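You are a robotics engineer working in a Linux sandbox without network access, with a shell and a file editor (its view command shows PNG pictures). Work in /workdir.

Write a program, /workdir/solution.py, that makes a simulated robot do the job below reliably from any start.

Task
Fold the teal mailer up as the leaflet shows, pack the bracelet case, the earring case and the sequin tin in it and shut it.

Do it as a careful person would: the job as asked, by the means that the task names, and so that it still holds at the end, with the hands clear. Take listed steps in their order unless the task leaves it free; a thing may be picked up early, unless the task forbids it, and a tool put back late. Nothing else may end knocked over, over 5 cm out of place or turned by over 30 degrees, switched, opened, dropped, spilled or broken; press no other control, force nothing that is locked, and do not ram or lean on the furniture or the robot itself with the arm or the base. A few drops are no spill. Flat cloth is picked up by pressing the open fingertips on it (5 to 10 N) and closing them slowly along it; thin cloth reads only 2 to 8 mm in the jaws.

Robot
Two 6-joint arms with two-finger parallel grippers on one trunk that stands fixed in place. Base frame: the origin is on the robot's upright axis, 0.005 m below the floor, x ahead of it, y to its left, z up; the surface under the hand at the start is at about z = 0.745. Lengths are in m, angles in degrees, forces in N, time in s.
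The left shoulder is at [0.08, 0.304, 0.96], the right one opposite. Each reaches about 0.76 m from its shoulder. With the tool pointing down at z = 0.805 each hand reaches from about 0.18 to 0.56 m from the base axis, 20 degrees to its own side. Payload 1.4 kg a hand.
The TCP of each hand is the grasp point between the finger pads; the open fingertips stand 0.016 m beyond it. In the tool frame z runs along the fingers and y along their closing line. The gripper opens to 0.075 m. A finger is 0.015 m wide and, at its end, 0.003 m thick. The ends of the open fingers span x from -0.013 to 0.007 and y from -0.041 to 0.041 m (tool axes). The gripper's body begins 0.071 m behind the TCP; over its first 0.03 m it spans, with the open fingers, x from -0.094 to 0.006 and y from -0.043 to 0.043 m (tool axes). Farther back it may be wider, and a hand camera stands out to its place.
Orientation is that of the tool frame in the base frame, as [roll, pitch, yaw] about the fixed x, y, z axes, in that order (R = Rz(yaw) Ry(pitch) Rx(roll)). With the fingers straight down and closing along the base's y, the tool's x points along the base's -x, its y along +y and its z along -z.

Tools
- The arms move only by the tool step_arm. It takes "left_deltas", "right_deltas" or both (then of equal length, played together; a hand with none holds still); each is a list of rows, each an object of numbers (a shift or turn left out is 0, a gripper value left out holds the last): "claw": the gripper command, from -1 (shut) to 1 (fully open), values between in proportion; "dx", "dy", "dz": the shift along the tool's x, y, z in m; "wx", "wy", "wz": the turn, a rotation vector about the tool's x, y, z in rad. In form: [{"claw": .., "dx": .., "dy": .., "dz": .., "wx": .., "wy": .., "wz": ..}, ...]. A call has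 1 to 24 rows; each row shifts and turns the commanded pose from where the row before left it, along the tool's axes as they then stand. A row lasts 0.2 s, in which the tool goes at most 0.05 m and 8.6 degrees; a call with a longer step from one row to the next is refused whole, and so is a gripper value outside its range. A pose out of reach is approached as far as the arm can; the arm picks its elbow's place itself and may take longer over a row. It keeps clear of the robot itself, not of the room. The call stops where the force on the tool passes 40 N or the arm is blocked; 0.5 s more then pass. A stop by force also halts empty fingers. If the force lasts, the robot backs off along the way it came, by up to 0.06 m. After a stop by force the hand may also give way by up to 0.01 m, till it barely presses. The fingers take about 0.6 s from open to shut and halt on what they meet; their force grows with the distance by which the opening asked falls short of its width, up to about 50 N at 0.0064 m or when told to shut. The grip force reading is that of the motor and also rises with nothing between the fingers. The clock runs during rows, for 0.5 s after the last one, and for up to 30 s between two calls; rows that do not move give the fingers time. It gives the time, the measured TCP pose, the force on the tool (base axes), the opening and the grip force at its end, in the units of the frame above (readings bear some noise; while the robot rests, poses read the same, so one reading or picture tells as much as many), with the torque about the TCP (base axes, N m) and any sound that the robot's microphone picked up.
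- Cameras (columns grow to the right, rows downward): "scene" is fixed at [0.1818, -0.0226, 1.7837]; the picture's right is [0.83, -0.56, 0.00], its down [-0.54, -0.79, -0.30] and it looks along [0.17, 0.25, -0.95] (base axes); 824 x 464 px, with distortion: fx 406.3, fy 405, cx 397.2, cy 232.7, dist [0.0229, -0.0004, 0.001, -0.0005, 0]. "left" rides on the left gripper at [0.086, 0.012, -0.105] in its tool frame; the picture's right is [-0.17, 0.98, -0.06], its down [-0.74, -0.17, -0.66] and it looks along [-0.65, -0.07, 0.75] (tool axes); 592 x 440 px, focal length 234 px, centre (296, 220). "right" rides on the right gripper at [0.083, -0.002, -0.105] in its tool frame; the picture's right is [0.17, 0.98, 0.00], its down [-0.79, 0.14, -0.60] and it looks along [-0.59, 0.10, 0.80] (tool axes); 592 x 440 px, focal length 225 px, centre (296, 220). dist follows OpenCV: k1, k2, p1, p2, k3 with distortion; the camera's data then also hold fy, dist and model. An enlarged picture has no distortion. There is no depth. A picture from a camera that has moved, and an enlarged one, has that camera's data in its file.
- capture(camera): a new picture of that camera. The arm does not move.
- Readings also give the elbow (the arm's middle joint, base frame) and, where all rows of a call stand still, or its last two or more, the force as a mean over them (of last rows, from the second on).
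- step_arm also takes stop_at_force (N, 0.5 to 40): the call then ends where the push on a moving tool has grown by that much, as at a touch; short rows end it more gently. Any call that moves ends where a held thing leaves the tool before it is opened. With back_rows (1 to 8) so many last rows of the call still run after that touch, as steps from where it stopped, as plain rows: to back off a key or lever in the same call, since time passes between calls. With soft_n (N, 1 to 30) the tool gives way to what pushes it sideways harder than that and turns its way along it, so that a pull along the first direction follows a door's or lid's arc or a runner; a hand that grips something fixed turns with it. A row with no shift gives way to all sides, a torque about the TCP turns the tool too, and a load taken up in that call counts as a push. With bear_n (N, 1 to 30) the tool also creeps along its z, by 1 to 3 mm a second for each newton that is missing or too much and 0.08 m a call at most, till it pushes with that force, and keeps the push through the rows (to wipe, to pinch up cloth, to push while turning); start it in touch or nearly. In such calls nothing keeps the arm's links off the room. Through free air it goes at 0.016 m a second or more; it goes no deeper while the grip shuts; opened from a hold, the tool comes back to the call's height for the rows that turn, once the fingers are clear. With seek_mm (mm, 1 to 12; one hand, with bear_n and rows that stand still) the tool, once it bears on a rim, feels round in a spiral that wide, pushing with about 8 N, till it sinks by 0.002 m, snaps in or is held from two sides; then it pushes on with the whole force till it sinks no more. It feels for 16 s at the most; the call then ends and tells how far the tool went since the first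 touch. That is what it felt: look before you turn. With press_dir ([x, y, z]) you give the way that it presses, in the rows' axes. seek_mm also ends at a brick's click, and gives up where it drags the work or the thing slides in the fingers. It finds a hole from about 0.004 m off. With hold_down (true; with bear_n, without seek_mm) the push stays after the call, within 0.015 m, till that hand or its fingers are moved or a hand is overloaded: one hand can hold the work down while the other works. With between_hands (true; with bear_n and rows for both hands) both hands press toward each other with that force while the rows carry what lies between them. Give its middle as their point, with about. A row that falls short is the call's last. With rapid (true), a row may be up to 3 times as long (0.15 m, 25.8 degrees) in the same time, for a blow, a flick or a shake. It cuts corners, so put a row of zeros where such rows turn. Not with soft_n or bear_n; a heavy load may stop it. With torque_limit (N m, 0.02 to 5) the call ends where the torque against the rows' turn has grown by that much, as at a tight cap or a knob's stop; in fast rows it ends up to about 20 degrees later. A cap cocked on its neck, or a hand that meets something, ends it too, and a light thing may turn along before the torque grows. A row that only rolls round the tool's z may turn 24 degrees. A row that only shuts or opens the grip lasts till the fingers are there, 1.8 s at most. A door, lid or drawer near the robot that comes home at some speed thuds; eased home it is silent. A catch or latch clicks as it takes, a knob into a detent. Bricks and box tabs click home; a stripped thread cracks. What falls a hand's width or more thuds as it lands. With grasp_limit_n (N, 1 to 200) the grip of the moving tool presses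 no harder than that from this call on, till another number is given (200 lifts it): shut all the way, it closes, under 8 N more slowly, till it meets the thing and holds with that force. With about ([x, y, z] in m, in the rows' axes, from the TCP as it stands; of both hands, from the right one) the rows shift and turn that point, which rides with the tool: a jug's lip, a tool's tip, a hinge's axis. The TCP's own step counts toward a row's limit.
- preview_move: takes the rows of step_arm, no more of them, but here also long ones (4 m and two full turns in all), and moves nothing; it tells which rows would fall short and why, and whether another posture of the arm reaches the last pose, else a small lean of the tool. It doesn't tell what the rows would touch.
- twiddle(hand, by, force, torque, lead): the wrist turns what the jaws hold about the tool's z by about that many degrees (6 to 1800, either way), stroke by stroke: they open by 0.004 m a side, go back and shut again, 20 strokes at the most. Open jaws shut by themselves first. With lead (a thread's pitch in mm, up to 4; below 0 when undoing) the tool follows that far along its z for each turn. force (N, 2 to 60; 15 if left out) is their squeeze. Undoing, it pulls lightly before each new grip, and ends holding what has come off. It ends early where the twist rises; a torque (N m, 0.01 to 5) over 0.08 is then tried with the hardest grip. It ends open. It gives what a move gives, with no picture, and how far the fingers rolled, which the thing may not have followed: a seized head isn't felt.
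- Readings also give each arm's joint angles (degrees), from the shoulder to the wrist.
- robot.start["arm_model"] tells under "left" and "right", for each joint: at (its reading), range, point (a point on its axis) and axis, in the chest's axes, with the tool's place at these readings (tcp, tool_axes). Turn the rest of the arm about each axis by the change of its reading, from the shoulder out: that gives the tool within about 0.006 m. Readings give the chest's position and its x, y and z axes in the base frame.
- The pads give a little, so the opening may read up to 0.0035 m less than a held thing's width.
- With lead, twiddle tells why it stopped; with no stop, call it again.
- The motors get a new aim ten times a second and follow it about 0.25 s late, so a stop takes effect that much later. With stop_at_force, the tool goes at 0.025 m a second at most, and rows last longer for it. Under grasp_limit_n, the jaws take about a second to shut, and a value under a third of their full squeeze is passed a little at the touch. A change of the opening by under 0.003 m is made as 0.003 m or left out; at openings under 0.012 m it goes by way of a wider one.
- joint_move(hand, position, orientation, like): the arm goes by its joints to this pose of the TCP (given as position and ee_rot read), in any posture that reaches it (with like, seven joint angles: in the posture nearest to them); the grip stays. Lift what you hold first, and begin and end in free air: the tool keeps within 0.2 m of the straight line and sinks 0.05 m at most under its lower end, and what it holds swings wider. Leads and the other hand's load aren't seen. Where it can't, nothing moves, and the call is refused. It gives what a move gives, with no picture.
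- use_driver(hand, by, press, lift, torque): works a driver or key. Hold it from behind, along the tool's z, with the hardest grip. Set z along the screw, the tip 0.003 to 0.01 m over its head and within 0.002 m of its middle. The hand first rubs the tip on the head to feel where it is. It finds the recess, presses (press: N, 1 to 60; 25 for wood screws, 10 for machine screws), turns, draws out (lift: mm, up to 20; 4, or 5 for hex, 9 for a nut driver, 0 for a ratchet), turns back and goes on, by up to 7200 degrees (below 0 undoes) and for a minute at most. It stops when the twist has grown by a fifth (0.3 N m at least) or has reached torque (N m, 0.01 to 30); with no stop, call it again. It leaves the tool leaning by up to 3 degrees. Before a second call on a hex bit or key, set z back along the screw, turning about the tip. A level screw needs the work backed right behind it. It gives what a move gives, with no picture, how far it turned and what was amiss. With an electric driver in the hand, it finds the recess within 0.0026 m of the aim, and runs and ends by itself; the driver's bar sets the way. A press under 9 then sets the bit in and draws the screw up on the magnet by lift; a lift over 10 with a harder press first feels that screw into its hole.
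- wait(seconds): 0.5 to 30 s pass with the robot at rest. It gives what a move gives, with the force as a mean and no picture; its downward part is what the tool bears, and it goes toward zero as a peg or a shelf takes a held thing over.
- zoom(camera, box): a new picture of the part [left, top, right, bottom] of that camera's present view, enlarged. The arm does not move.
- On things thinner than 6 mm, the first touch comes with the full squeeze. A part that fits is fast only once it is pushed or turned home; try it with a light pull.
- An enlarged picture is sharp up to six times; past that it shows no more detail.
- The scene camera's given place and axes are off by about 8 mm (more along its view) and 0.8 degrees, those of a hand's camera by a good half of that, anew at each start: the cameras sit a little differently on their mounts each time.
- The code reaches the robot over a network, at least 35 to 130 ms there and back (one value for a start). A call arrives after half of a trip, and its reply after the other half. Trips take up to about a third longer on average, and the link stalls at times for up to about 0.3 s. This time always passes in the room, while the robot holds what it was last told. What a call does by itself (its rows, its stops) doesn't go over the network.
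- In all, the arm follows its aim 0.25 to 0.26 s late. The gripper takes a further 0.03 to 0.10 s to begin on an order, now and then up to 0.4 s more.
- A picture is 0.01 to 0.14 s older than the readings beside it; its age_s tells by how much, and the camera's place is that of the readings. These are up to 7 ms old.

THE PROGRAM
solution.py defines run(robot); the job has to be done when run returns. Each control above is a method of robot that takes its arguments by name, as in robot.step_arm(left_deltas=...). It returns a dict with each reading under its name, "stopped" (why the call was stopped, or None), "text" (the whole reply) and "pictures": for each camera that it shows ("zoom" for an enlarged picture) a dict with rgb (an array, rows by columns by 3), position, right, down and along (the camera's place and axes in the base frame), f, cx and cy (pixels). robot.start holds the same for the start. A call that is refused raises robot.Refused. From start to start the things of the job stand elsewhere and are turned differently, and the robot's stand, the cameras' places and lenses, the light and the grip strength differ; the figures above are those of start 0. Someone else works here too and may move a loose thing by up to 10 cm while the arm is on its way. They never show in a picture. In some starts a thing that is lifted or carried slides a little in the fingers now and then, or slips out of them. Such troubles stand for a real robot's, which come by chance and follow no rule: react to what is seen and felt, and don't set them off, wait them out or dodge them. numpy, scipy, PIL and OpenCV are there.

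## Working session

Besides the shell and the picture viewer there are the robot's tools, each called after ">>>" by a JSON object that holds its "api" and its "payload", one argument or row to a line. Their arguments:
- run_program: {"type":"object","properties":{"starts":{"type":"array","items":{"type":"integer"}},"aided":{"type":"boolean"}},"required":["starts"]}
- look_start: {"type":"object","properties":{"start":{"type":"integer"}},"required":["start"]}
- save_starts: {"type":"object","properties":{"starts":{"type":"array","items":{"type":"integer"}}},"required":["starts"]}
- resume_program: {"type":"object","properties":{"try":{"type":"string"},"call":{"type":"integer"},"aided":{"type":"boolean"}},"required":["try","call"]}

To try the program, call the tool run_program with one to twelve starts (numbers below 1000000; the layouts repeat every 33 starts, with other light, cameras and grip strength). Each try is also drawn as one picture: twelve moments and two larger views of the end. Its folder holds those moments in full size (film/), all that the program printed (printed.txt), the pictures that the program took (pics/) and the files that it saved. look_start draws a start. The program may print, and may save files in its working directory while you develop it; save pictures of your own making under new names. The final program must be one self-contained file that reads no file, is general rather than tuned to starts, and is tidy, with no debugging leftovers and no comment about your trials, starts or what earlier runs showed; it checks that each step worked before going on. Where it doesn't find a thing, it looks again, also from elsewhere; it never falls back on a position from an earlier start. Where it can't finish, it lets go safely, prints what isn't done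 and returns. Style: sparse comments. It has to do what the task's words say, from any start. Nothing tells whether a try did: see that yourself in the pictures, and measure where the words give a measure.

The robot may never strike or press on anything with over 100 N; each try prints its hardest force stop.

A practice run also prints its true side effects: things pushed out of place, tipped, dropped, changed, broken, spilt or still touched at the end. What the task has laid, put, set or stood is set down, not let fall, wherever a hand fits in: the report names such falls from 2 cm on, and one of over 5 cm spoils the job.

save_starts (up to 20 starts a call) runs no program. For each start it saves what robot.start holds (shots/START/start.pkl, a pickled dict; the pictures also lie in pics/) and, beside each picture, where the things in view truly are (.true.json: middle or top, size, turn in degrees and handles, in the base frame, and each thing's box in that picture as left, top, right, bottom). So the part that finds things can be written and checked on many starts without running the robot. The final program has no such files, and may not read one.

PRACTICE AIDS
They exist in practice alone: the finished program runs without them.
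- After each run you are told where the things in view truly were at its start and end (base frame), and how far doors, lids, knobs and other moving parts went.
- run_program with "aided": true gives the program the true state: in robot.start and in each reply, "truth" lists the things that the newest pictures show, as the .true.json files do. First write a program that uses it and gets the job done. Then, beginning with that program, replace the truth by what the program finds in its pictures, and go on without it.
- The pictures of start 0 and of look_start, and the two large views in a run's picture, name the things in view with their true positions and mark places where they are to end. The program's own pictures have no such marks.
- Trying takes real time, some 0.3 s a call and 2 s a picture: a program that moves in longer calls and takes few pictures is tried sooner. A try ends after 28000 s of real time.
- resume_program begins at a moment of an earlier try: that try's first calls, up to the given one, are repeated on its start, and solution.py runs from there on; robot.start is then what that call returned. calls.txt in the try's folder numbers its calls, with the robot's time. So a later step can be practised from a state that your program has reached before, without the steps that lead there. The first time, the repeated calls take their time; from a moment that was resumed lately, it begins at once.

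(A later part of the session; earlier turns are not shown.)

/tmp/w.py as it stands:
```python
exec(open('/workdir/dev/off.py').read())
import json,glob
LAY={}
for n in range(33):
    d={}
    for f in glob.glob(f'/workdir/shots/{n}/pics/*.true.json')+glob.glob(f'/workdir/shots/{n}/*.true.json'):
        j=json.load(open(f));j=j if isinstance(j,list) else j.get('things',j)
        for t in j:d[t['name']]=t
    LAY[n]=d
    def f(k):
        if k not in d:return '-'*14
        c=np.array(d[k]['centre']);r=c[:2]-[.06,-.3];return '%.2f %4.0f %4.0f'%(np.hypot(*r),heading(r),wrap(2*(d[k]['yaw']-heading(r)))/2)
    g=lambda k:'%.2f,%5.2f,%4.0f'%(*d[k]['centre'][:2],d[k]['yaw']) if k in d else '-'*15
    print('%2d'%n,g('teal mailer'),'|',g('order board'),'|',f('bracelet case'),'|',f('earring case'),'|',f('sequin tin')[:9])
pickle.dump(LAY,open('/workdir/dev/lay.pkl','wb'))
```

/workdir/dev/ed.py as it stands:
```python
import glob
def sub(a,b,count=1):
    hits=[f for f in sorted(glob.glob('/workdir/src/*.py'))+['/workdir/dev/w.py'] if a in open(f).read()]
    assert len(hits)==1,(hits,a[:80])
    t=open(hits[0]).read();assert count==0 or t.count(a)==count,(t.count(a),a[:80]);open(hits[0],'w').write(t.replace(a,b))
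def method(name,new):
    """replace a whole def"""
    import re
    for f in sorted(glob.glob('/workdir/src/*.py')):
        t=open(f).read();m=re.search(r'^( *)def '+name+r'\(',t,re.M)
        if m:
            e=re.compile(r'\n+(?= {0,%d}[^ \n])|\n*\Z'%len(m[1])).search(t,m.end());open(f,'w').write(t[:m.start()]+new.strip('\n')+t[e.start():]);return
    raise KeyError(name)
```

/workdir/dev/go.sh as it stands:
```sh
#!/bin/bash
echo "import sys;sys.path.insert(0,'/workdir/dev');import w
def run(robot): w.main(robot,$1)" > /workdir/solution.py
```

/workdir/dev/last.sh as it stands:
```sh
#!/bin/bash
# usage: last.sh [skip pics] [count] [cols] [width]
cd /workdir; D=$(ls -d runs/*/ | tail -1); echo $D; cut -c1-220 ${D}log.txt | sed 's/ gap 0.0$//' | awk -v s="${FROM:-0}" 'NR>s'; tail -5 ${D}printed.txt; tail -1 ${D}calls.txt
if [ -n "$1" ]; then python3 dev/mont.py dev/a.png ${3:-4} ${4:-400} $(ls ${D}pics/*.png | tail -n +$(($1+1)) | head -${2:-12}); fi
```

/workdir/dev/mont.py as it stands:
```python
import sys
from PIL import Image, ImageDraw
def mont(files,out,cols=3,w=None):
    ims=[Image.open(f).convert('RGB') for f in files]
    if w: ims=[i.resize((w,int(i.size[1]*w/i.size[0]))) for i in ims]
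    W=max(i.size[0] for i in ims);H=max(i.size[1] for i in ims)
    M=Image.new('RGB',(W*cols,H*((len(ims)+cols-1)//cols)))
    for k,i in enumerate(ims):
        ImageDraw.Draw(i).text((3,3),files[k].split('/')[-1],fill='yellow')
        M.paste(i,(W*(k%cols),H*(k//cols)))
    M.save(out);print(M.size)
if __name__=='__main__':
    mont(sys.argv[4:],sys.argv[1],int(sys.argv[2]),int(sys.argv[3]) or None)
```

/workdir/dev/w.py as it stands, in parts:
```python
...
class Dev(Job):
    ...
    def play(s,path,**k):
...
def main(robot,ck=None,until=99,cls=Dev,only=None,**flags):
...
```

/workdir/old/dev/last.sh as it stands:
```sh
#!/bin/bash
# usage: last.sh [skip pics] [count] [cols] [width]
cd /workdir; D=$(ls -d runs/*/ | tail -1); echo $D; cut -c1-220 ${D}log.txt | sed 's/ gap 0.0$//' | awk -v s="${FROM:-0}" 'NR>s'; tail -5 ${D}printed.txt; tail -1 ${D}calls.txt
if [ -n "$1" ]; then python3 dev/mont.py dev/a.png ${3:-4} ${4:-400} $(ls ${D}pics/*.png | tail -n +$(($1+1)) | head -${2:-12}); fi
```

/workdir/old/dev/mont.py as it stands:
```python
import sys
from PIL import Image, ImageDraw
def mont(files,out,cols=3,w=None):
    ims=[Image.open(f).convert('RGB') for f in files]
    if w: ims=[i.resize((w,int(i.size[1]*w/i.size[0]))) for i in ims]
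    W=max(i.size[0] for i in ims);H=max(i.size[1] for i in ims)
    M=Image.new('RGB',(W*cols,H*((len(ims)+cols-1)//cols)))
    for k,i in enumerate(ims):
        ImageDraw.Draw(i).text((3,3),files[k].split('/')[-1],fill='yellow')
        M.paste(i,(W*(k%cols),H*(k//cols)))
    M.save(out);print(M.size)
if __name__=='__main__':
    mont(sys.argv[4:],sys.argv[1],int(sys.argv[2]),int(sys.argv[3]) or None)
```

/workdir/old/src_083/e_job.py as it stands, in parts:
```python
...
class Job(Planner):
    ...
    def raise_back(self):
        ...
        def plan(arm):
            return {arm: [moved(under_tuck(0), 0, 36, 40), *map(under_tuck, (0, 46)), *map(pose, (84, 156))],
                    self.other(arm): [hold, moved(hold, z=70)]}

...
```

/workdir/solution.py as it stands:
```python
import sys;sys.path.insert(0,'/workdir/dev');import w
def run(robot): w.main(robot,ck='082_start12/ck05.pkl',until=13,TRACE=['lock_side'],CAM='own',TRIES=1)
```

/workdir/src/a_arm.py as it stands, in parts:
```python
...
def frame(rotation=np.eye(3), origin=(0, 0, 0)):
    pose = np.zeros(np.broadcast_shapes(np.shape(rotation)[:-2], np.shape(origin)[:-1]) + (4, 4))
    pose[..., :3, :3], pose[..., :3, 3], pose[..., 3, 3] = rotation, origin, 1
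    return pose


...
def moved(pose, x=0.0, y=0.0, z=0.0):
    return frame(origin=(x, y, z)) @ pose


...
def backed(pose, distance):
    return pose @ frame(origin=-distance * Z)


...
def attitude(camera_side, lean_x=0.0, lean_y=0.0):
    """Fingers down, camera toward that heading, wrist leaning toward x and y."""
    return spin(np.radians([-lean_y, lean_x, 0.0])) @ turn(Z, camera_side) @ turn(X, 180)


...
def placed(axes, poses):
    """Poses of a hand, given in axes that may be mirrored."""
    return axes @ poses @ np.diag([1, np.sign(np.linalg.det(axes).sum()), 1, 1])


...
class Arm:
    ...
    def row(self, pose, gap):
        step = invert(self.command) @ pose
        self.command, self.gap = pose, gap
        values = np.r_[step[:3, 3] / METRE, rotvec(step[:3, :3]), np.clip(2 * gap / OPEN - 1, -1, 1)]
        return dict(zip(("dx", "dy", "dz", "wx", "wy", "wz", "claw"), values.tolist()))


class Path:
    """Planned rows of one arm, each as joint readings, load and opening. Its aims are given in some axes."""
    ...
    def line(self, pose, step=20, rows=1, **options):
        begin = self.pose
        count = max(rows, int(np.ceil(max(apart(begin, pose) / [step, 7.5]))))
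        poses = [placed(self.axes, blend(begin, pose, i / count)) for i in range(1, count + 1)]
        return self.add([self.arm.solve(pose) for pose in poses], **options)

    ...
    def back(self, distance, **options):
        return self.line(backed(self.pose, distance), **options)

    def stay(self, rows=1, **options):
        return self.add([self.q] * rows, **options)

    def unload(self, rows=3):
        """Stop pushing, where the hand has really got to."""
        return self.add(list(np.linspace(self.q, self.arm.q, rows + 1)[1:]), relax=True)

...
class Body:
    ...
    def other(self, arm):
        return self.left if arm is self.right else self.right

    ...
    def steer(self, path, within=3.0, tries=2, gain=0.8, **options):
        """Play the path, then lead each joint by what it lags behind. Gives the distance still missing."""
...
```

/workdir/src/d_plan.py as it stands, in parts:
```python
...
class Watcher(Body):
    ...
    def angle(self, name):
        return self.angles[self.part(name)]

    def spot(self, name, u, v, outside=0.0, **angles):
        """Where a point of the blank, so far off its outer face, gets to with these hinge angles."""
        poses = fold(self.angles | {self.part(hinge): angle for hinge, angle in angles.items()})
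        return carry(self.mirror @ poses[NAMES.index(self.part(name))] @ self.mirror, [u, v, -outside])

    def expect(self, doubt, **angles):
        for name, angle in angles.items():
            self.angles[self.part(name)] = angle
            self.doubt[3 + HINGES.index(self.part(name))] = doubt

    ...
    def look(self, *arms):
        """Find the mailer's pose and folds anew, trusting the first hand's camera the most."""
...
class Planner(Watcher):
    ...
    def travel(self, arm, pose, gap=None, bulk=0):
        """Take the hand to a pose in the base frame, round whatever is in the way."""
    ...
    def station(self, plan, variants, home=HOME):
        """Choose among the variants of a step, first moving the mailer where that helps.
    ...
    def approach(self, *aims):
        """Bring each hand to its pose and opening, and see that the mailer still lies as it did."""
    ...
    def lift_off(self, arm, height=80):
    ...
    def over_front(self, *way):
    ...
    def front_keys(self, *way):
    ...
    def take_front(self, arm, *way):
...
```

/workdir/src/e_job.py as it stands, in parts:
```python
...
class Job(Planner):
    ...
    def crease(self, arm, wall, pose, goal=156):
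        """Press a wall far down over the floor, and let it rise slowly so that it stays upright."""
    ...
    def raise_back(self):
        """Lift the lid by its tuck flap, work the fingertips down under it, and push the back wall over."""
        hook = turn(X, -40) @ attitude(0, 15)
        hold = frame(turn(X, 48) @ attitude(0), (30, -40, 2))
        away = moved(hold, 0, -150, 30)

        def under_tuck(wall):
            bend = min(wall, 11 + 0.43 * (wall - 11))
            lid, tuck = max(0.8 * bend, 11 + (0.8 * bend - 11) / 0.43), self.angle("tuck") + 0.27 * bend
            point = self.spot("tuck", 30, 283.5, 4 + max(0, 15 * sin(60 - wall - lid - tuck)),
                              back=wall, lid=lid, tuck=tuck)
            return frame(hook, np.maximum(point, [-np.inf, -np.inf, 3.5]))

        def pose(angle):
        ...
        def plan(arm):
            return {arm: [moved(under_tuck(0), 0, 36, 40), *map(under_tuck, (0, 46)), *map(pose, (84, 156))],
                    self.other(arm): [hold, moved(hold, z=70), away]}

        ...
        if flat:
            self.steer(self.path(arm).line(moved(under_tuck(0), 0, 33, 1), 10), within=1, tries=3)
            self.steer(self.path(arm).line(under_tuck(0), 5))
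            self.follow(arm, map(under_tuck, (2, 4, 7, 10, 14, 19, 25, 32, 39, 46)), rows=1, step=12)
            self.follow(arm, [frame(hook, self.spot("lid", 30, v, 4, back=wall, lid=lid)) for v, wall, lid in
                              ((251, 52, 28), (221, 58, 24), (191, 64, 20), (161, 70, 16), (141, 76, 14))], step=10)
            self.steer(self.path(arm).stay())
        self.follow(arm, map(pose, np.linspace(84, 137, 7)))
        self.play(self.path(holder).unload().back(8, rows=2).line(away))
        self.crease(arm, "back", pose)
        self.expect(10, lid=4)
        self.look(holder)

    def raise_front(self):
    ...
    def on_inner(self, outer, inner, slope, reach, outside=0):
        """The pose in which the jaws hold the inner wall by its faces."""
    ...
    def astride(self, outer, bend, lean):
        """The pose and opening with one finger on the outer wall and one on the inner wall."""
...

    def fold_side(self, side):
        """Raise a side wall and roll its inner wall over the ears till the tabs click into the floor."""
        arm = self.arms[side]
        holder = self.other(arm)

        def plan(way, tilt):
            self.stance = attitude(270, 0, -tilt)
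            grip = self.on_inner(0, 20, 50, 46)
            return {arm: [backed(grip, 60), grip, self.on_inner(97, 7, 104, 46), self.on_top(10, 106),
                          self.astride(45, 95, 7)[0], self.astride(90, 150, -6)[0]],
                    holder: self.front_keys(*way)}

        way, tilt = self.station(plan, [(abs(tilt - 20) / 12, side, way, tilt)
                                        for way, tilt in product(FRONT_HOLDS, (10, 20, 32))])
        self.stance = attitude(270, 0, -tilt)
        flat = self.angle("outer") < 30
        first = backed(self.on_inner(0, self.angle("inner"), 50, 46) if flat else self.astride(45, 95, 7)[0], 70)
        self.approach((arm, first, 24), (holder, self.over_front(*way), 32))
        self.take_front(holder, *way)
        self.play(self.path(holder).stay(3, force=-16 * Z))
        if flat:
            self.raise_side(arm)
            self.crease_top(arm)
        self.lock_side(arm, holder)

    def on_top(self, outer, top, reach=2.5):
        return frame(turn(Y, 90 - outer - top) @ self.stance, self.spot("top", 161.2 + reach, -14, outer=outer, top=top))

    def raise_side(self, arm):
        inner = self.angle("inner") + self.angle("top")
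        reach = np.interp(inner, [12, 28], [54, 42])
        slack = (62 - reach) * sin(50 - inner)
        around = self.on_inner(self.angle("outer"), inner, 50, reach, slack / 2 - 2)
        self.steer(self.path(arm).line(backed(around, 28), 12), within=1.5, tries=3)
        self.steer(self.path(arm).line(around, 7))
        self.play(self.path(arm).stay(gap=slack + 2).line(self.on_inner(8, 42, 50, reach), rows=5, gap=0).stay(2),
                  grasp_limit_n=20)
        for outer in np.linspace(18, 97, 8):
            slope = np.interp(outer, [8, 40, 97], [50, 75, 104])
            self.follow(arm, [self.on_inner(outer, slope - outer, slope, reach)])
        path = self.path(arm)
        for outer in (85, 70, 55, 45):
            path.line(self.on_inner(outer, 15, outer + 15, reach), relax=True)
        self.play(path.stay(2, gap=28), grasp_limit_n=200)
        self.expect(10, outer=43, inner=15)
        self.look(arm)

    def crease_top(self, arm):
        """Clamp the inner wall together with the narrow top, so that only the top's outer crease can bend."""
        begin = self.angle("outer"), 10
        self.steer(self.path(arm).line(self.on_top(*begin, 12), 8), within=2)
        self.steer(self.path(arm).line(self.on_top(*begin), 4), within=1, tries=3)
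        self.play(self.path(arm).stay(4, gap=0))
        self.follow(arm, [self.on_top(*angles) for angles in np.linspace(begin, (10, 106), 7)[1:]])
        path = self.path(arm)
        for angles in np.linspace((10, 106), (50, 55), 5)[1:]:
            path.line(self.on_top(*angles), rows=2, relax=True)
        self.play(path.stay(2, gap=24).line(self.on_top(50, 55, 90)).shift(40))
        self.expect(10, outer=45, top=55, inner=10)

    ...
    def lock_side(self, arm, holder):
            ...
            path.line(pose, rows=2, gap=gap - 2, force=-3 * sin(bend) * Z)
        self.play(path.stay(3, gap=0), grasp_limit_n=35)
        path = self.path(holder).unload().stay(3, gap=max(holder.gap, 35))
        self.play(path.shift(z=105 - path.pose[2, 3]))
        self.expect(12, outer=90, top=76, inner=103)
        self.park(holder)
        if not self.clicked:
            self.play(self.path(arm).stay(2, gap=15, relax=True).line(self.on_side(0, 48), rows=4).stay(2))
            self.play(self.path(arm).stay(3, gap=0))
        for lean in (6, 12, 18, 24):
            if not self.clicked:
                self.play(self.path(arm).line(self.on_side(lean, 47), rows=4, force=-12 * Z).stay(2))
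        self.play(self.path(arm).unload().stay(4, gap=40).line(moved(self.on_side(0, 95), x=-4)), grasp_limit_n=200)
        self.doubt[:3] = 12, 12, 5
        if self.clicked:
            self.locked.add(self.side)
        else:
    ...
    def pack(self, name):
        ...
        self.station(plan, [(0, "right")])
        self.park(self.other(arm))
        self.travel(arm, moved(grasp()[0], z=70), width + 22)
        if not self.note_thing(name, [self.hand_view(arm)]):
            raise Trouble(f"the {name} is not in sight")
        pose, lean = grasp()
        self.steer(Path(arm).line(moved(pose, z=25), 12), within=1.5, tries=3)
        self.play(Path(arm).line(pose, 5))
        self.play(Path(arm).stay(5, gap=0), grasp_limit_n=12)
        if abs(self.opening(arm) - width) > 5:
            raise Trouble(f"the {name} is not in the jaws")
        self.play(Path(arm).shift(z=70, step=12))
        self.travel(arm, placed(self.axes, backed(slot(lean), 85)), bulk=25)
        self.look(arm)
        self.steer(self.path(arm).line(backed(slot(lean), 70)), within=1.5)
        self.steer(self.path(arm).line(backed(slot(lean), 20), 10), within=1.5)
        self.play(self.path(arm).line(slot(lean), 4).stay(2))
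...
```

>>> {"api": "resume_program", "payload": {
  "try": "082_start12",
  "call": 124,
  "aided": true
}}

```text
start 12: the program ran to its end; ended at 256 s after 41 calls; force stops 0; side effects: none; picture: runs/086_start12/film.png
truly, at the start (base frame, m): teal mailer middle [0.4, 0.095, 0.742], turned -98.0 degrees; bracelet case middle [0.498, -0.207, 0.758], turned 96.0 degrees; teal mailer inside top [0.404, 0.094, 0.744], turned -98.0 degrees; earring case middle [0.388, -0.193, 0.758], turned 134.0 degrees; sequin tin middle [0.317, -0.218, 0.758], turned -92.0 degrees; teal mailer front wall middle [0.308, 0.107, 0.742], turned to 0.0 degrees (shut 90.0, open 0.0); teal mailer left front ear middle [0.326, 0.228, 0.742], turned to -0.0 degrees (shut 90.0, open 0.0); teal mailer right front ear middle [0.293, -0.014, 0.742], turned to -0.0 degrees (shut 90.0, open 0.0); teal mailer left outer wall middle [0.418, 0.223, 0.742], turned to 0.0 degrees (shut 90.0, open 0.0); teal mailer right outer wall middle [0.383, -0.034, 0.742], turned to 0.0 degrees (shut 90.0, open 0.0); teal mailer back wall middle [0.492, 0.082, 0.742], turned to -0.0 degrees (shut 90.0, open 0.0); teal mailer left wall top middle [0.422, 0.258, 0.742], turned to 0.0 degrees (shut 90.0, open 0.0); teal mailer right wall top middle [0.378, -0.069, 0.742], turned to 0.0 degrees (shut 90.0, open 0.0); teal mailer right inner wall middle [0.373, -0.103, 0.742], turned to 0.0 degrees (shut 90.0, open 0.0); order board middle [0.418, -0.208, 0.745], turned -89.0 degrees; teal mailer left inner wall middle [0.427, 0.292, 0.742], turned to 0.0 degrees (shut 90.0, open 0.0)
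truly, at the end (base frame, m): teal mailer middle [0.36, 0.125, 0.742], turned 2.0 degrees; bracelet case middle [0.498, -0.207, 0.758], turned 96.0 degrees; teal mailer inside top [0.36, 0.129, 0.744], turned 2.0 degrees; earring case middle [0.388, -0.193, 0.758], turned 134.0 degrees; sequin tin middle [0.317, -0.218, 0.758], turned -92.0 degrees; teal mailer front wall middle [0.363, 0.035, 0.755], turned to 24.8 degrees (shut 90.0, open 0.0); teal mailer left front ear middle [0.241, 0.032, 0.755], turned to -0.0 degrees (shut 90.0, open 0.0); teal mailer lid middle [0.356, 0.233, 0.856], turned to 1.7 degrees (shut 90.0, open 0.0); teal mailer tuck flap middle [0.355, 0.259, 0.939], turned to 14.5 degrees (shut 90.0, open 0.0); teal mailer left outer wall middle [0.23, 0.12, 0.742], turned to -0.0 degrees (shut 90.0, open 0.0); teal mailer left lid wing middle [0.245, 0.23, 0.857], turned to 0.0 degrees (shut 90.0, open 0.0); teal mailer left wall top middle [0.195, 0.119, 0.742], turned to 0.1 degrees (shut 90.0, open 0.0); teal mailer right front ear middle [0.485, 0.041, 0.755], turned to -0.0 degrees (shut 90.0, open 0.0); teal mailer right lid wing middle [0.466, 0.238, 0.857], turned to 0.1 degrees (shut 90.0, open 0.0); teal mailer back wall middle [0.357, 0.199, 0.771], turned to 66.7 degrees (shut 90.0, open 0.0); teal mailer left inner wall middle [0.162, 0.118, 0.751], turned to 17.4 degrees (shut 90.0, open 0.0)
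truly, parts that move: teal mailer front wall turns from 90 (shut) to 0 (open) degrees: 0 at the start, 0 to 59.5 on the way, 24.8 at the end; teal mailer left front ear turns from 90 (shut) to 0 (open) degrees: -0 at the start, -0 to -0 on the way, -0 at the end; teal mailer right front ear turns from 90 (shut) to 0 (open) degrees: -0 at the start, -0 to -0 on the way, -0 at the end; teal mailer left outer wall turns from 90 (shut) to 0 (open) degrees: 0 at the start, 0 to 0.5 on the way, -0 at the end; teal mailer right outer wall turns from 90 (shut) to 0 (open) degrees: 0 at the start, 0 to 0.5 on the way, 0.5 at the end; teal mailer back wall turns from 90 (shut) to 0 (open) degrees: -0 at the start, -0 to 132.6 on the way, 66.7 at the end; teal mailer left wall top turns from 90 (shut) to 0 (open) degrees: 0 at the start, 0 to 0.1 on the way, 0.1 at the end; teal mailer right wall top turns from 90 (shut) to 0 (open) degrees: 0 at the start, -0.4 to 0.2 on the way, 0.2 at the end
```

```bash
cd /workdir && bash dev/last.sh | sed -E 's/ (L[bf]e=-?[0-9]*|[LR]i=1[78]|T=17|Rfe=-15)//g; s/,742//'
```

```text
runs/086_start12/
[5] raise the back wall #124 t=0 real=0
  station 1 left ['left']
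  #129 358,210 y-3 F=25 T=16 |639,0.77 e-6,1,-0! Rfe-4
  #165 360,125 y2 B=67 F=25 L=2 T=14 |40,0.08 e6,82,-7! B+17 L-5
STOPPED at 5 raise the back wall
165 255.8 s zoom
```

```bash
cd /workdir
python3 - <<'E'
import sys;sys.path.insert(0,'dev')
from ed import *
sub('''        self.play(self.path(holder).unload().back(8, rows=2).line(away))
        self.crease(arm, "back", pose)
        self.expect(10, lid=4)
        self.look(holder)''','''        self.crease(arm, "back", pose)
        self.expect(10, lid=-8)
        self.lift_off(holder)
        self.look(holder)''')
sub('''        away = moved(hold, 0, -150, 30)
''','')
sub("[hold, moved(hold, z=70), away]}","[hold, moved(hold, z=70)]}")
method('fold_side','''
    def fold_side(self, side):
        """Raise a side wall and roll its inner wall over the ears till the tabs click into the floor."""
        arm = self.arms[side]
        holder = self.other(arm)

        def plan(way, tilt):
            self.stance = attitude(270, 0, -tilt)
            grip = self.on_inner(0, 20, 50, 46)
            return {arm: [self.on_ear(80), backed(grip, 60), grip, self.on_inner(97, 7, 104, 46), self.on_top(10, 106),
                          self.astride(45, 95, 7)[0], self.astride(90, 150, -6)[0]],
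                    holder: self.front_keys(*way)}

        way, tilt = self.station(plan, [(abs(tilt - 20) / 12, side, way, tilt)
                                        for way, tilt in product(FRONT_HOLDS, (10, 20, 32))])
        self.stance = attitude(270, 0, -tilt)
        flat = self.angle("outer") < 30
        first = backed(self.on_ear(self.angle("back")) if flat else self.astride(45, 95, 7)[0], 60)
        self.approach((arm, first, 24), (holder, self.over_front(*way), 32))
        self.take_front(holder, *way)
        self.play(self.path(holder).stay(3, force=-16 * Z))
        if flat:
            self.square_back(arm)
            self.raise_side(arm)
            self.crease_top(arm)
        self.lock_side(arm, holder)

    def on_ear(self, wall):
        return frame(self.stance, self.spot("back_ear", 138, 98, back=wall))

    def square_back(self, arm):
        """Pull the back wall upright by its ear, which has to fit under the side wall's top."""
        self.steer(self.path(arm).line(self.on_ear(self.angle("back")), 10))
        path = self.path(arm).stay(3, gap=0).line(self.on_ear(91), rows=6, force=(0, -1, -4)).stay(3)
        self.play(path, grasp_limit_n=20)
        self.play(self.path(arm).unload().stay(2, gap=20).back(50), grasp_limit_n=200)
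        self.expect(5, back=86)
''')
sub('''        self.steer(self.path(arm).line(backed(around, 28), 12), within=1.5, tries=3)''','''        self.travel(arm, placed(self.axes, backed(around, 50)), 24)
        self.steer(self.path(arm).line(backed(around, 28), 12), within=1.5, tries=3)''')
E
dev/go.sh "ck='082_start12/ck11.pkl',until=13,TRACE=['lock_side'],CAM='own',TRIES=1"
```

```text
(no output)
```

>>> {"api": "resume_program", "payload": {
  "try": "082_start12",
  "call": 326,
  "aided": true
}}

```text
start 12: the program ran to its end; ended at 787 s after 175 calls; force stops 0; side effects: none; picture: runs/087_start12/film.png
truly, at the start (base frame, m): teal mailer middle [0.4, 0.095, 0.742], turned -98.0 degrees; bracelet case middle [0.498, -0.207, 0.758], turned 96.0 degrees; teal mailer inside top [0.404, 0.094, 0.744], turned -98.0 degrees; earring case middle [0.388, -0.193, 0.758], turned 134.0 degrees; sequin tin middle [0.317, -0.218, 0.758], turned -92.0 degrees; teal mailer front wall middle [0.308, 0.107, 0.742], turned to 0.0 degrees (shut 90.0, open 0.0); teal mailer left front ear middle [0.326, 0.228, 0.742], turned to -0.0 degrees (shut 90.0, open 0.0); teal mailer right front ear middle [0.293, -0.014, 0.742], turned to -0.0 degrees (shut 90.0, open 0.0); teal mailer left outer wall middle [0.418, 0.223, 0.742], turned to 0.0 degrees (shut 90.0, open 0.0); teal mailer right outer wall middle [0.383, -0.034, 0.742], turned to 0.0 degrees (shut 90.0, open 0.0); teal mailer back wall middle [0.492, 0.082, 0.742], turned to -0.0 degrees (shut 90.0, open 0.0); teal mailer left wall top middle [0.422, 0.258, 0.742], turned to 0.0 degrees (shut 90.0, open 0.0); teal mailer right wall top middle [0.378, -0.069, 0.742], turned to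 0.0 degrees (shut 90.0, open 0.0); teal mailer right inner wall middle [0.373, -0.103, 0.742], turned to 0.0 degrees (shut 90.0, open 0.0); order board middle [0.418, -0.208, 0.745], turned -89.0 degrees; teal mailer left inner wall middle [0.427, 0.292, 0.742], turned to 0.0 degrees (shut 90.0, open 0.0)
truly, at the end (base frame, m): teal mailer middle [0.413, 0.15, 0.742], turned -79.0 degrees; bracelet case middle [0.498, -0.207, 0.758], turned 96.0 degrees; teal mailer inside top [0.417, 0.15, 0.744], turned -79.0 degrees; earring case middle [0.388, -0.193, 0.758], turned 134.0 degrees; sequin tin middle [0.317, -0.218, 0.758], turned -92.0 degrees; teal mailer left wall top middle [0.395, 0.243, 0.806], turned to 80.8 degrees (shut 90.0, open 0.0); teal mailer left front ear middle [0.361, 0.237, 0.773], turned to 89.5 degrees (shut 90.0, open 0.0); teal mailer left inner wall middle [0.396, 0.24, 0.775], turned to 98.4 degrees (shut 90.0, open 0.0); teal mailer left outer wall middle [0.394, 0.246, 0.774], turned to 89.6 degrees (shut 90.0, open 0.0); teal mailer left lid wing middle [0.467, 0.272, 0.865], turned to -0.3 degrees (shut 90.0, open 0.0); teal mailer front wall middle [0.352, 0.138, 0.773], turned to 89.0 degrees (shut 90.0, open 0.0); teal mailer lid middle [0.487, 0.164, 0.864], turned to -11.3 degrees (shut 90.0, open 0.0); teal mailer back wall middle [0.474, 0.161, 0.774], turned to 88.8 degrees (shut 90.0, open 0.0); teal mailer tuck flap middle [0.498, 0.166, 0.95], turned to 16.3 degrees (shut 90.0, open 0.0); teal mailer right wall top middle [0.43, 0.056, 0.806], turned to 73.0 degrees (shut 90.0, open 0.0); teal mailer right inner wall middle [0.43, 0.06, 0.776], turned to 106.1 degrees (shut 90.0, open 0.0)
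truly, parts that move: teal mailer front wall turns from 90 (shut) to 0 (open) degrees: 0 at the start, 0 to 90.9 on the way, 89 at the end; teal mailer left front ear turns from 90 (shut) to 0 (open) degrees: -0 at the start, -0 to 90 on the way, 89.5 at the end; teal mailer right front ear turns from 90 (shut) to 0 (open) degrees: -0 at the start, -0 to 90 on the way, 89.6 at the end; teal mailer left outer wall turns from 90 (shut) to 0 (open) degrees: 0 at the start, 0 to 90.4 on the way, 89.6 at the end; teal mailer right outer wall turns from 90 (shut) to 0 (open) degrees: 0 at the start, 0 to 90.5 on the way, 89.8 at the end; teal mailer back wall turns from 90 (shut) to 0 (open) degrees: -0 at the start, -0 to 88.9 on the way, 88.8 at the end; teal mailer left wall top turns from 90 (shut) to 0 (open) degrees: 0 at the start, 0 to 89.4 on the way, 80.8 at the end; teal mailer right wall top turns from 90 (shut) to 0 (open) degrees: 0 at the start, 0 to 97.3 on the way, 73 at the end
```

```bash
cd /workdir && cat > dev/l.sh <<'E'
bash /workdir/dev/last.sh "$@" | sed -E 's/ ([LR]i=1[78]|[LR][bf]e=(8[0-9]|9[01]))//g; s/,74[0-9]//; s/ Ri=10[0-4] Ro=9[01] Rt=7[6-9]/ R#/; s/ Li=10[0-4] Lo=9[01] Lt=7[6-9]/ L#/'
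E
FROM=5 bash dev/l.sh
```

```text
runs/087_start12/
  #346 401,133 y-79 F=87 L=-11 |592,0.61 e-2,1,0
  #373 406,131 y-79 F=90 Ro=42 |583,0.62 e1,0,0
  #389 407,130 y-79 B=78 F=90 Ri=16 Ro=35 Rt=49 |542,0.63 e1,-1,0 Rt+6 Ri-6
    ~391 lock_side r [160 -24  55] lag [ 1  1 -2] g58 407,130 y-79 B=78 F=90 Ri=16 Ro=35 Rt=49
    ~393 lock_side r [141 -18  51] lag [0 0 1] g58 407,130 y-79 F=90 Ri=19 Ro=44 Rt=52
    ~395 lock_side r [131 -18  62] lag [0 0 1] g52 407,130 y-79 F=90 Ri=21 Ro=48 Rt=58
    ~397 lock_side r [113 -18  67] lag [1 1 1] g52 407,130 y-79 F=90 Ri=22 Ro=61 Rt=61
    ~399 lock_side r [ 95 -21  65] lag [ 2 -1 -1] g52 408,130 y-79 F=90 Ri=24 Ro=70 Rt=68
    ~401 lock_side r [ 78 -20  64] lag [2 0 3] g55 408,130 y-79 F=90 Ri=25 Ro=83 Rt=68
    ~403 lock_side r [ 91 -17  45] lag [-6  3 22] g17 408,130 y-79 B=79 F=90 Ri=112 Ro=89 Rt=44
    ~405 lock_side l [-55 -64 106] lag [-2  0  1] g35 408,134 y-77 B=81 F=90 Ri=119 Ro=90 Rt=51
    ~408 lock_side r [ 92 -16  47] lag [ 0 -1 -1] g15 402,125 y-78 t2 B=82 F=89 L=-11 Ri=103 Ro=89 Rt=64
    ~410 lock_side r [ 95 -15  48] lag [ 1 -2  0] g8 400,126 y-78 t3 B=83 F=89 L=-11 Ri=114 Ro=90 Rt=66
    ~412 lock_side r [ 94 -20  40] lag [-4 -4 -7] g9 403,131 y-78 B=83 F=89 L=-11 Ri=113 Ro=90 Rt=67
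    ~414 lock_side r [ 94 -21  39] lag [-9 -2 -8] g11 405,136 y-78 B=83 F=89 L=-11 Ri=107 Ro=90 Rt=73
  #415 !! heard: click, click
    ~416 lock_side r [ 95 -20  39] lag [-13  -1  -8] g13 405,141 y-79 B=84 F=89 L=-11 Ri=101 Ro=90 Rt=80
    ~418 lock_side r [114 -24  92] lag [ 2 -3 -3] g40 406,150 y-79 B=88 F=89 L=-11 Ri=106 Ro=90 Rt=73 T=17
  #420 406,150 y-79 B=88 F=89 L=-11 Ri=106 Ro=90 Rt=73 T=17 |516,0.54 e1,1,-0 Rfe-4 Rbe-7 Ro-5 Rt+4
[12] lock the left wall #420 t=680 real=334
  station 6 left [20]
  #426 406,150 y-79 F=89 Ri=106 Ro=90 Rt=73 |763,0.66 e0,-2,-0 Rfe-5 Rbe-9 Rt-8 Ri+4
  #454 411,152 y-79 t2 F=90 Li=16 Lo=42 Ri=106 Ro=90 Rt=73 |536,0.56 e-3,-3,-0! Lfe-4
  #470 411,153 y-79 F=89 Li=14 Lo=40 Lt=46 Ri=106 Ro=90 Rt=73 |602,0.65 e-1,-3,-0! Lt+7 Li-7
    ~472 lock_side l [152 -31  60] lag [-1 -6 -3] g58 411,153 y-79 F=89 Li=15 Lo=43 Lt=46 Ri=106 Ro=90 Rt=73
    ~474 lock_side l [153 -25  62] lag [ 0  0 -1] g58 411,153 y-79 F=89 Li=15 Lo=42 Lt=46 Ri=106 Ro=90 Rt=73
    ~476 lock_side l [137 -17  56] lag [1 1 2] g58 411,153 y-79 F=89 Lo=50 Lt=52 Ri=106 Ro=90 Rt=73
    ~478 lock_side l [125 -15  65] lag [1 3 2] g52 411,153 y-79 F=89 Li=19 Lo=56 Lt=56 Ri=106 Ro=90 Rt=73
    ~480 lock_side l [106 -15  68] lag [-1  3  1] g52 411,153 y-79 F=89 Li=20 Lo=68 Lt=59 Ri=106 Ro=90 Rt=73
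    ~482 lock_side l [ 90 -16  68] lag [-1  2  2] g52 411,153 y-79 F=89 Li=21 Lo=78 Lt=62 Ri=106 Ro=90 Rt=73
    ~484 lock_side l [ 76 -17  61] lag [2 1 0] g55 411,153 y-79 F=89 Li=24 Lo=86 Lt=68 Ri=106 Ro=90 Rt=73
    ~486 lock_side l [ 95 -18  27] lag [0 0 5] g9 411,153 y-79 F=89 Li=109 Lo=90 Lt=71 Ri=106 Ro=90 Rt=73
    ~488 lock_side r [-51 -66 104] lag [-1 -1 -1] g35 411,153 y-79 B=87 F=89 Li=108 Lo=90 Lt=72 Ri=106 Ro=90 Rt=73
    ~491 lock_side l [ 96 -18  47] lag [ 1  0 -1] g15 411,153 y-79 B=88 F=89 L=-11 Li=109 Lo=90 Lt=70 Ri=106 Rt=73
    ~493 lock_side l [ 96 -18  47] lag [ 1 -1 -1] g9 410,153 y-79 B=88 F=89 L=-11 Li=111 Lo=90 Lt=69 Ri=106 Rt=73
    ~495 lock_side l [ 95 -21  45] lag [-1 -3 -2] g9 411,153 y-79 B=88 F=89 L=-11 Li=106 Lo=90 Lt=74 Ri=106 Rt=73
  #496 !! heard: click, click
    ~497 lock_side l [ 95 -21  45] lag [ 0 -3 -2] g11 411,153 y-79 B=88 F=89 L=-11 Li=97 Lo=90 Lt=84 Ri=106 Rt=73
    ~499 lock_side l [ 97 -22  93] lag [ 2 -2 -2] g40 413,150 y-79 B=89 F=89 L=-11 Li=98 Lo=90 Lt=81 Rt=73 T=16
  #501 413,150 y-79 B=89 F=89 L=-11 Li=98 Lo=90 Lt=81 Rt=73 T=16 |565,0.72 e-2,-1,-0 Lfe-5 Lbe-6 Li+5
DONE #501 t=786 real=639
501 786.7 s zoom
```

```bash
cd /workdir; grep -o -E '^#[0-9]+|B=[0-9]+' runs/087_start12/trace.txt | tr '\n' ' ' | cut -c1-300; cat > solution.py <<'E'
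import sys;sys.path.insert(0,'/workdir/dev');import w
class D(w.Dev):
    def lock_side(s,*a):raise SystemError
def run(robot): w.main(robot,ck='082_start12/ck11.pkl',until=12,TRACE=['square_back','raise_side','crease_top'],TRIES=1,cls=D)
E
```

```text
#327 B=77 #328 B=77 #329 B=77 #330 B=77 #331 B=77 #332 B=77 #333 B=77 #334 B=77 #335 B=77 #336 B=76 #337 B=76 #338 B=76 #339 B=76 #340 B=76 #341 #342 B=76 #343 #344 #345 #346 #347 #348 #349 #350 #351 #352 #353 B=76 #354 B=79 #355 #356 B=79 #357 B=79 #358 B=79 #359 B=79 #360 #361 #362 #363 B=79 #364 
```

>>> {"api": "resume_program", "payload": {
  "try": "082_start12",
  "call": 326,
  "aided": true
}}

```text
start 12: the program ran to its end; ended at 647 s after 91 calls; force stops 0; side effects: mailer front is still touched; picture: runs/088_start12/film.png
truly, at the start (base frame, m): teal mailer middle [0.4, 0.095, 0.742], turned -98.0 degrees; bracelet case middle [0.498, -0.207, 0.758], turned 96.0 degrees; teal mailer inside top [0.404, 0.094, 0.744], turned -98.0 degrees; earring case middle [0.388, -0.193, 0.758], turned 134.0 degrees; sequin tin middle [0.317, -0.218, 0.758], turned -92.0 degrees; teal mailer front wall middle [0.308, 0.107, 0.742], turned to 0.0 degrees (shut 90.0, open 0.0); teal mailer left front ear middle [0.326, 0.228, 0.742], turned to -0.0 degrees (shut 90.0, open 0.0); teal mailer right front ear middle [0.293, -0.014, 0.742], turned to -0.0 degrees (shut 90.0, open 0.0); teal mailer left outer wall middle [0.418, 0.223, 0.742], turned to 0.0 degrees (shut 90.0, open 0.0); teal mailer right outer wall middle [0.383, -0.034, 0.742], turned to 0.0 degrees (shut 90.0, open 0.0); teal mailer back wall middle [0.492, 0.082, 0.742], turned to -0.0 degrees (shut 90.0, open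 0.0); teal mailer left wall top middle [0.422, 0.258, 0.742], turned to 0.0 degrees (shut 90.0, open 0.0); teal mailer right wall top middle [0.378, -0.069, 0.742], turned to 0.0 degrees (shut 90.0, open 0.0); teal mailer right inner wall middle [0.373, -0.103, 0.742], turned to 0.0 degrees (shut 90.0, open 0.0); order board middle [0.418, -0.208, 0.745], turned -89.0 degrees; teal mailer left inner wall middle [0.427, 0.292, 0.742], turned to 0.0 degrees (shut 90.0, open 0.0)
truly, at the end (base frame, m): teal mailer middle [0.41, 0.13, 0.742], turned -78.0 degrees; bracelet case middle [0.498, -0.207, 0.758], turned 96.0 degrees; teal mailer inside top [0.413, 0.131, 0.744], turned -78.0 degrees; earring case middle [0.388, -0.193, 0.758], turned 134.0 degrees; sequin tin middle [0.317, -0.218, 0.758], turned -92.0 degrees; teal mailer left front ear middle [0.355, 0.219, 0.773], turned to 81.4 degrees (shut 90.0, open 0.0); teal mailer front wall middle [0.349, 0.117, 0.773], turned to 89.4 degrees (shut 90.0, open 0.0); teal mailer right inner wall middle [0.439, -0.011, 0.816], turned to 15.8 degrees (shut 90.0, open 0.0); teal mailer left outer wall middle [0.383, 0.257, 0.742], turned to 0.4 degrees (shut 90.0, open 0.0); teal mailer right wall top middle [0.44, -0.017, 0.783], turned to 49.8 degrees (shut 90.0, open 0.0); teal mailer left back ear middle [0.431, 0.236, 0.778], turned to 80.3 degrees (shut 90.0, open 0.0); teal mailer right front ear middle [0.396, 0.027, 0.773], turned to 84.7 degrees (shut 90.0, open 0.0); teal mailer left wall top middle [0.376, 0.291, 0.743], turned to 0.4 degrees (shut 90.0, open 0.0); teal mailer right outer wall middle [0.435, 0.008, 0.761], turned to 36.2 degrees (shut 90.0, open 0.0); teal mailer right lid wing middle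 [0.533, 0.043, 0.858], turned to 0.1 degrees (shut 90.0, open 0.0); teal mailer right back ear middle [0.471, 0.042, 0.778], turned to 82.7 degrees (shut 90.0, open 0.0)
truly, parts that move: teal mailer front wall turns from 90 (shut) to 0 (open) degrees: 0 at the start, 0 to 91.5 on the way, 89.4 at the end; teal mailer left front ear turns from 90 (shut) to 0 (open) degrees: -0 at the start, -0 to 81.5 on the way, 81.4 at the end; teal mailer right front ear turns from 90 (shut) to 0 (open) degrees: -0 at the start, -0 to 90 on the way, 84.7 at the end; teal mailer left outer wall turns from 90 (shut) to 0 (open) degrees: 0 at the start, 0 to 0.4 on the way, 0.4 at the end; teal mailer right outer wall turns from 90 (shut) to 0 (open) degrees: 0 at the start, 0 to 90.4 on the way, 36.2 at the end; teal mailer back wall turns from 90 (shut) to 0 (open) degrees: -0 at the start, -0 to 77.1 on the way, 75.9 at the end; teal mailer left wall top turns from 90 (shut) to 0 (open) degrees: 0 at the start, 0 to 0.4 on the way, 0.4 at the end; teal mailer right wall top turns from 90 (shut) to 0 (open) degrees: 0 at the start, 0 to 96.5 on the way, 49.8 at the end
```

```bash
cd /workdir && FROM=5 bash dev/l.sh | cut -c1-110 | sed 's/lag \[[^]]*\]//'
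```

```text
runs/088_start12/
  #346 402,133 y-79 F=87 L=-11 |586,0.61 e-1,0,1
    ~354 square_back r [97 25 46]  g24 408,131 y-78 B=76 F=89
    ~356 square_back r [95  7 28]  g2 408,131 y-78 B=77 F=89
    ~358 square_back r [ 98 -14  72]  g20 408,131 y-78 F=89
    ~361 raise_side r [229 -29  35]  g24 408,131 y-78 B=77 F=90
    ~363 raise_side r [227 -27  35]  g24 408,131 y-78 B=77 F=90
    ~365 raise_side r [226 -27  35]  g24 408,131 y-78 B=77 F=90
    ~367 raise_side r [210 -26  13]  g24 408,131 y-78 F=90
    ~369 raise_side r [210 -20  14]  g24 408,131 y-78 F=90
    ~371 raise_side r [194 -18  46]  g3 408,130 y-79 F=90 Ri=33 Ro=9 Rt=8
    ~373 raise_side r [187 -17  60]  g3 408,130 y-79 B=77 F=90 Ri=32 Ro=18 Rt=8
    ~375 raise_side r [176 -17  76]  g3 408,130 y-79 F=89 Ri=30 Ro=29 Rt=8
    ~377 raise_side r [158 -18  93]  g3 408,130 y-79 F=90 Ri=25 Ro=46 Rt=5
    ~379 raise_side r [145 -18 101]  g3 408,130 y-79 t1 F=90 Ri=22 Ro=54 Rt=4
    ~381 raise_side r [128 -18 109]  g3 408,130 y-79 t1 F=90 Ri=19 Ro=66 Rt=2
    ~383 raise_side r [113 -19 114]  g3 408,129 y-79 t2 F=91 Ro=74 Rt=2
    ~385 raise_side r [ 96 -20 116]  g3 408,129 y-79 t2 F=92 Ri=15 Ro=84 Rt=1
    ~387 raise_side r [ 82 -22 115]  g3 409,130 y-78 t2 F=91 Ri=15 Ro=90 Rt=1
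    ~389 raise_side r [167 -21  91]  g28 409,130 y-78 F=89 Ro=43
  #391 409,130 y-78 F=89 Ro=43 |595,0.62 e1,-1,-0
    ~393 crease_top r [155 -18  51]  g28 409,130 y-78 F=89 Ro=43
    ~395 crease_top r [154 -18  51]  g28 409,130 y-78 F=89 Ro=43
    ~397 crease_top r [146 -20  42]  g28 409,130 y-78 F=89 Ro=43
    ~399 crease_top r [146 -18  43]  g28 409,130 y-78 F=89 Ro=43
    ~401 crease_top r [146 -16  44]  g28 409,130 y-78 F=89 Ro=43
    ~403 crease_top r [147 -14  45]  g2 409,130 y-78 F=89 Ri=9 Ro=42 Rt=3
    ~405 crease_top r [146 -12  46]  g2 409,130 y-78 F=89 Ri=9 Ro=44 Rt=10
    ~407 crease_top r [147 -13  45]  g2 409,130 y-78 F=90 Ri=9 Ro=43 Rt=20
    ~409 crease_top r [154 -12  35]  g2 409,130 y-78 F=89 Ri=9 Ro=29 Rt=46
    ~411 crease_top r [157 -13  27]  g2 409,130 y-78 B=76 F=90 Ri=10 Ro=21 Rt=65
    ~413 crease_top r [159 -12  21]  g2 409,130 y-78 B=76 F=90 Ri=10 Ro=15 Rt=81
    ~415 crease_top r [159 -13  16]  g2 409,130 y-78 B=76 F=90 Ri=10 Ro=10 Rt=96
    ~417 crease_top r [158 -17 133]  g24 410,130 y-78 F=89 Ri=16 Ro=36 Rt=50
FAIL SystemError() lock_side:3<fold_side:300<attempt:83<main:100
STOPPED at 11 lock the right wall
417 646.5 s zoom
```

```bash
cd /workdir && grep -E "^(35[3-8]|40[1-3]) " runs/088_start12/calls.txt | cut -c1-60; python3 - <<'E'
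import sys;sys.path.insert(0,'dev')
from ed import *
sub('''    def unload(self, rows=3):''','''    def jaws(self, gap):
        """Stand still till the jaws have this opening or meet something."""
        return self.stay().stay(2, gap=gap)

    def unload(self, rows=3):''')
sub("values.tolist()","values.round(8).tolist()")
sub('''self.path(arm).stay(3, gap=0).line(self.on_ear(91), rows=6, force=(0, -1, -4)).stay(3)''','''self.path(arm).jaws(0).line(self.on_ear(91), rows=6, force=(0, -1, -3)).stay(3)''')
sub('''.unload().stay(2, gap=20).back(50)''','''.unload().jaws(20).back(50)''')
sub("self.play(self.path(arm).stay(4, gap=0))","self.play(self.path(arm).jaws(0))")
sub("self.play(self.path(arm).stay(3, gap=0))","self.play(self.path(arm).jaws(0))")
sub("self.play(Path(arm).stay(5, gap=0), grasp_limit_n=12)","self.play(Path(arm).jaws(0).stay(2), grasp_limit_n=12)")
E
dev/go.sh "ck='082_start12/ck11.pkl',TRIES=1"
```

```text
353 597.7 s step_arm
354 597.7 s zoom
355 600.8 s step_arm
356 600.8 s zoom
357 603.2 s step_arm
358 603.3 s zoom
401 633.7 s zoom
402 635.1 s step_arm
403 635.2 s zoom
```

>>> {"api": "resume_program", "payload": {
  "try": "082_start12",
  "call": 326,
  "aided": true
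}}

```text
start 12: the program ran to its end; ended at 978 s after 248 calls; force stops 0; side effects: none; picture: runs/089_start12/film.png
truly, at the start (base frame, m): teal mailer middle [0.4, 0.095, 0.742], turned -98.0 degrees; bracelet case middle [0.498, -0.207, 0.758], turned 96.0 degrees; teal mailer inside top [0.404, 0.094, 0.744], turned -98.0 degrees; earring case middle [0.388, -0.193, 0.758], turned 134.0 degrees; sequin tin middle [0.317, -0.218, 0.758], turned -92.0 degrees; teal mailer front wall middle [0.308, 0.107, 0.742], turned to 0.0 degrees (shut 90.0, open 0.0); teal mailer left front ear middle [0.326, 0.228, 0.742], turned to -0.0 degrees (shut 90.0, open 0.0); teal mailer right front ear middle [0.293, -0.014, 0.742], turned to -0.0 degrees (shut 90.0, open 0.0); teal mailer left outer wall middle [0.418, 0.223, 0.742], turned to 0.0 degrees (shut 90.0, open 0.0); teal mailer right outer wall middle [0.383, -0.034, 0.742], turned to 0.0 degrees (shut 90.0, open 0.0); teal mailer back wall middle [0.492, 0.082, 0.742], turned to -0.0 degrees (shut 90.0, open 0.0); teal mailer left wall top middle [0.422, 0.258, 0.742], turned to 0.0 degrees (shut 90.0, open 0.0); teal mailer right wall top middle [0.378, -0.069, 0.742], turned to 0.0 degrees (shut 90.0, open 0.0); teal mailer right inner wall middle [0.373, -0.103, 0.742], turned to 0.0 degrees (shut 90.0, open 0.0); order board middle [0.418, -0.208, 0.745], turned -89.0 degrees; teal mailer left inner wall middle [0.427, 0.292, 0.742], turned to 0.0 degrees (shut 90.0, open 0.0)
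truly, at the end (base frame, m): teal mailer middle [0.42, 0.114, 0.742], turned -90.0 degrees; bracelet case middle [0.451, 0.148, 0.752], turned -89.0 degrees; teal mailer inside top [0.424, 0.114, 0.744], turned -90.0 degrees; earring case middle [0.426, 0.046, 0.768], turned -90.0 degrees; sequin tin middle [0.408, 0.137, 0.752], turned -10.0 degrees; teal mailer tuck flap middle [0.46, 0.114, 0.948], turned to 31.0 degrees (shut 90.0, open 0.0); teal mailer lid middle [0.478, 0.114, 0.865], turned to 2.1 degrees (shut 90.0, open 0.0); teal mailer left lid wing middle [0.478, 0.225, 0.866], turned to -1.4 degrees (shut 90.0, open 0.0); teal mailer left wall top middle [0.42, 0.209, 0.806], turned to 78.8 degrees (shut 90.0, open 0.0); teal mailer right lid wing middle [0.479, 0.004, 0.866], turned to 0.1 degrees (shut 90.0, open 0.0); teal mailer back wall middle [0.481, 0.114, 0.774], turned to 90.6 degrees (shut 90.0, open 0.0); teal mailer left inner wall middle [0.42, 0.205, 0.775], turned to 100.4 degrees (shut 90.0, open 0.0); teal mailer left outer wall middle [0.42, 0.212, 0.774], turned to 89.7 degrees (shut 90.0, open 0.0); teal mailer right wall top middle [0.421, 0.019, 0.806], turned to 73.3 degrees (shut 90.0, open 0.0); teal mailer front wall middle [0.358, 0.113, 0.773], turned to 89.4 degrees (shut 90.0, open 0.0); teal mailer right inner wall middle [0.421, 0.022, 0.776], turned to 105.7 degrees (shut 90.0, open 0.0)
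truly, parts that move: teal mailer front wall turns from 90 (shut) to 0 (open) degrees: 0 at the start, 0 to 91.7 on the way, 89.4 at the end; teal mailer left front ear turns from 90 (shut) to 0 (open) degrees: -0 at the start, -0 to 90 on the way, 89.6 at the end; teal mailer right front ear turns from 90 (shut) to 0 (open) degrees: -0 at the start, -0 to 90 on the way, 89.6 at the end; teal mailer left outer wall turns from 90 (shut) to 0 (open) degrees: 0 at the start, 0 to 90.4 on the way, 89.7 at the end; teal mailer right outer wall turns from 90 (shut) to 0 (open) degrees: 0 at the start, 0 to 90.4 on the way, 89.8 at the end; teal mailer back wall turns from 90 (shut) to 0 (open) degrees: -0 at the start, -0 to 91.2 on the way, 90.6 at the end; teal mailer left wall top turns from 90 (shut) to 0 (open) degrees: 0 at the start, 0 to 91.2 on the way, 78.8 at the end; teal mailer right wall top turns from 90 (shut) to 0 (open) degrees: 0 at the start, 0 to 98.3 on the way, 73.3 at the end
```

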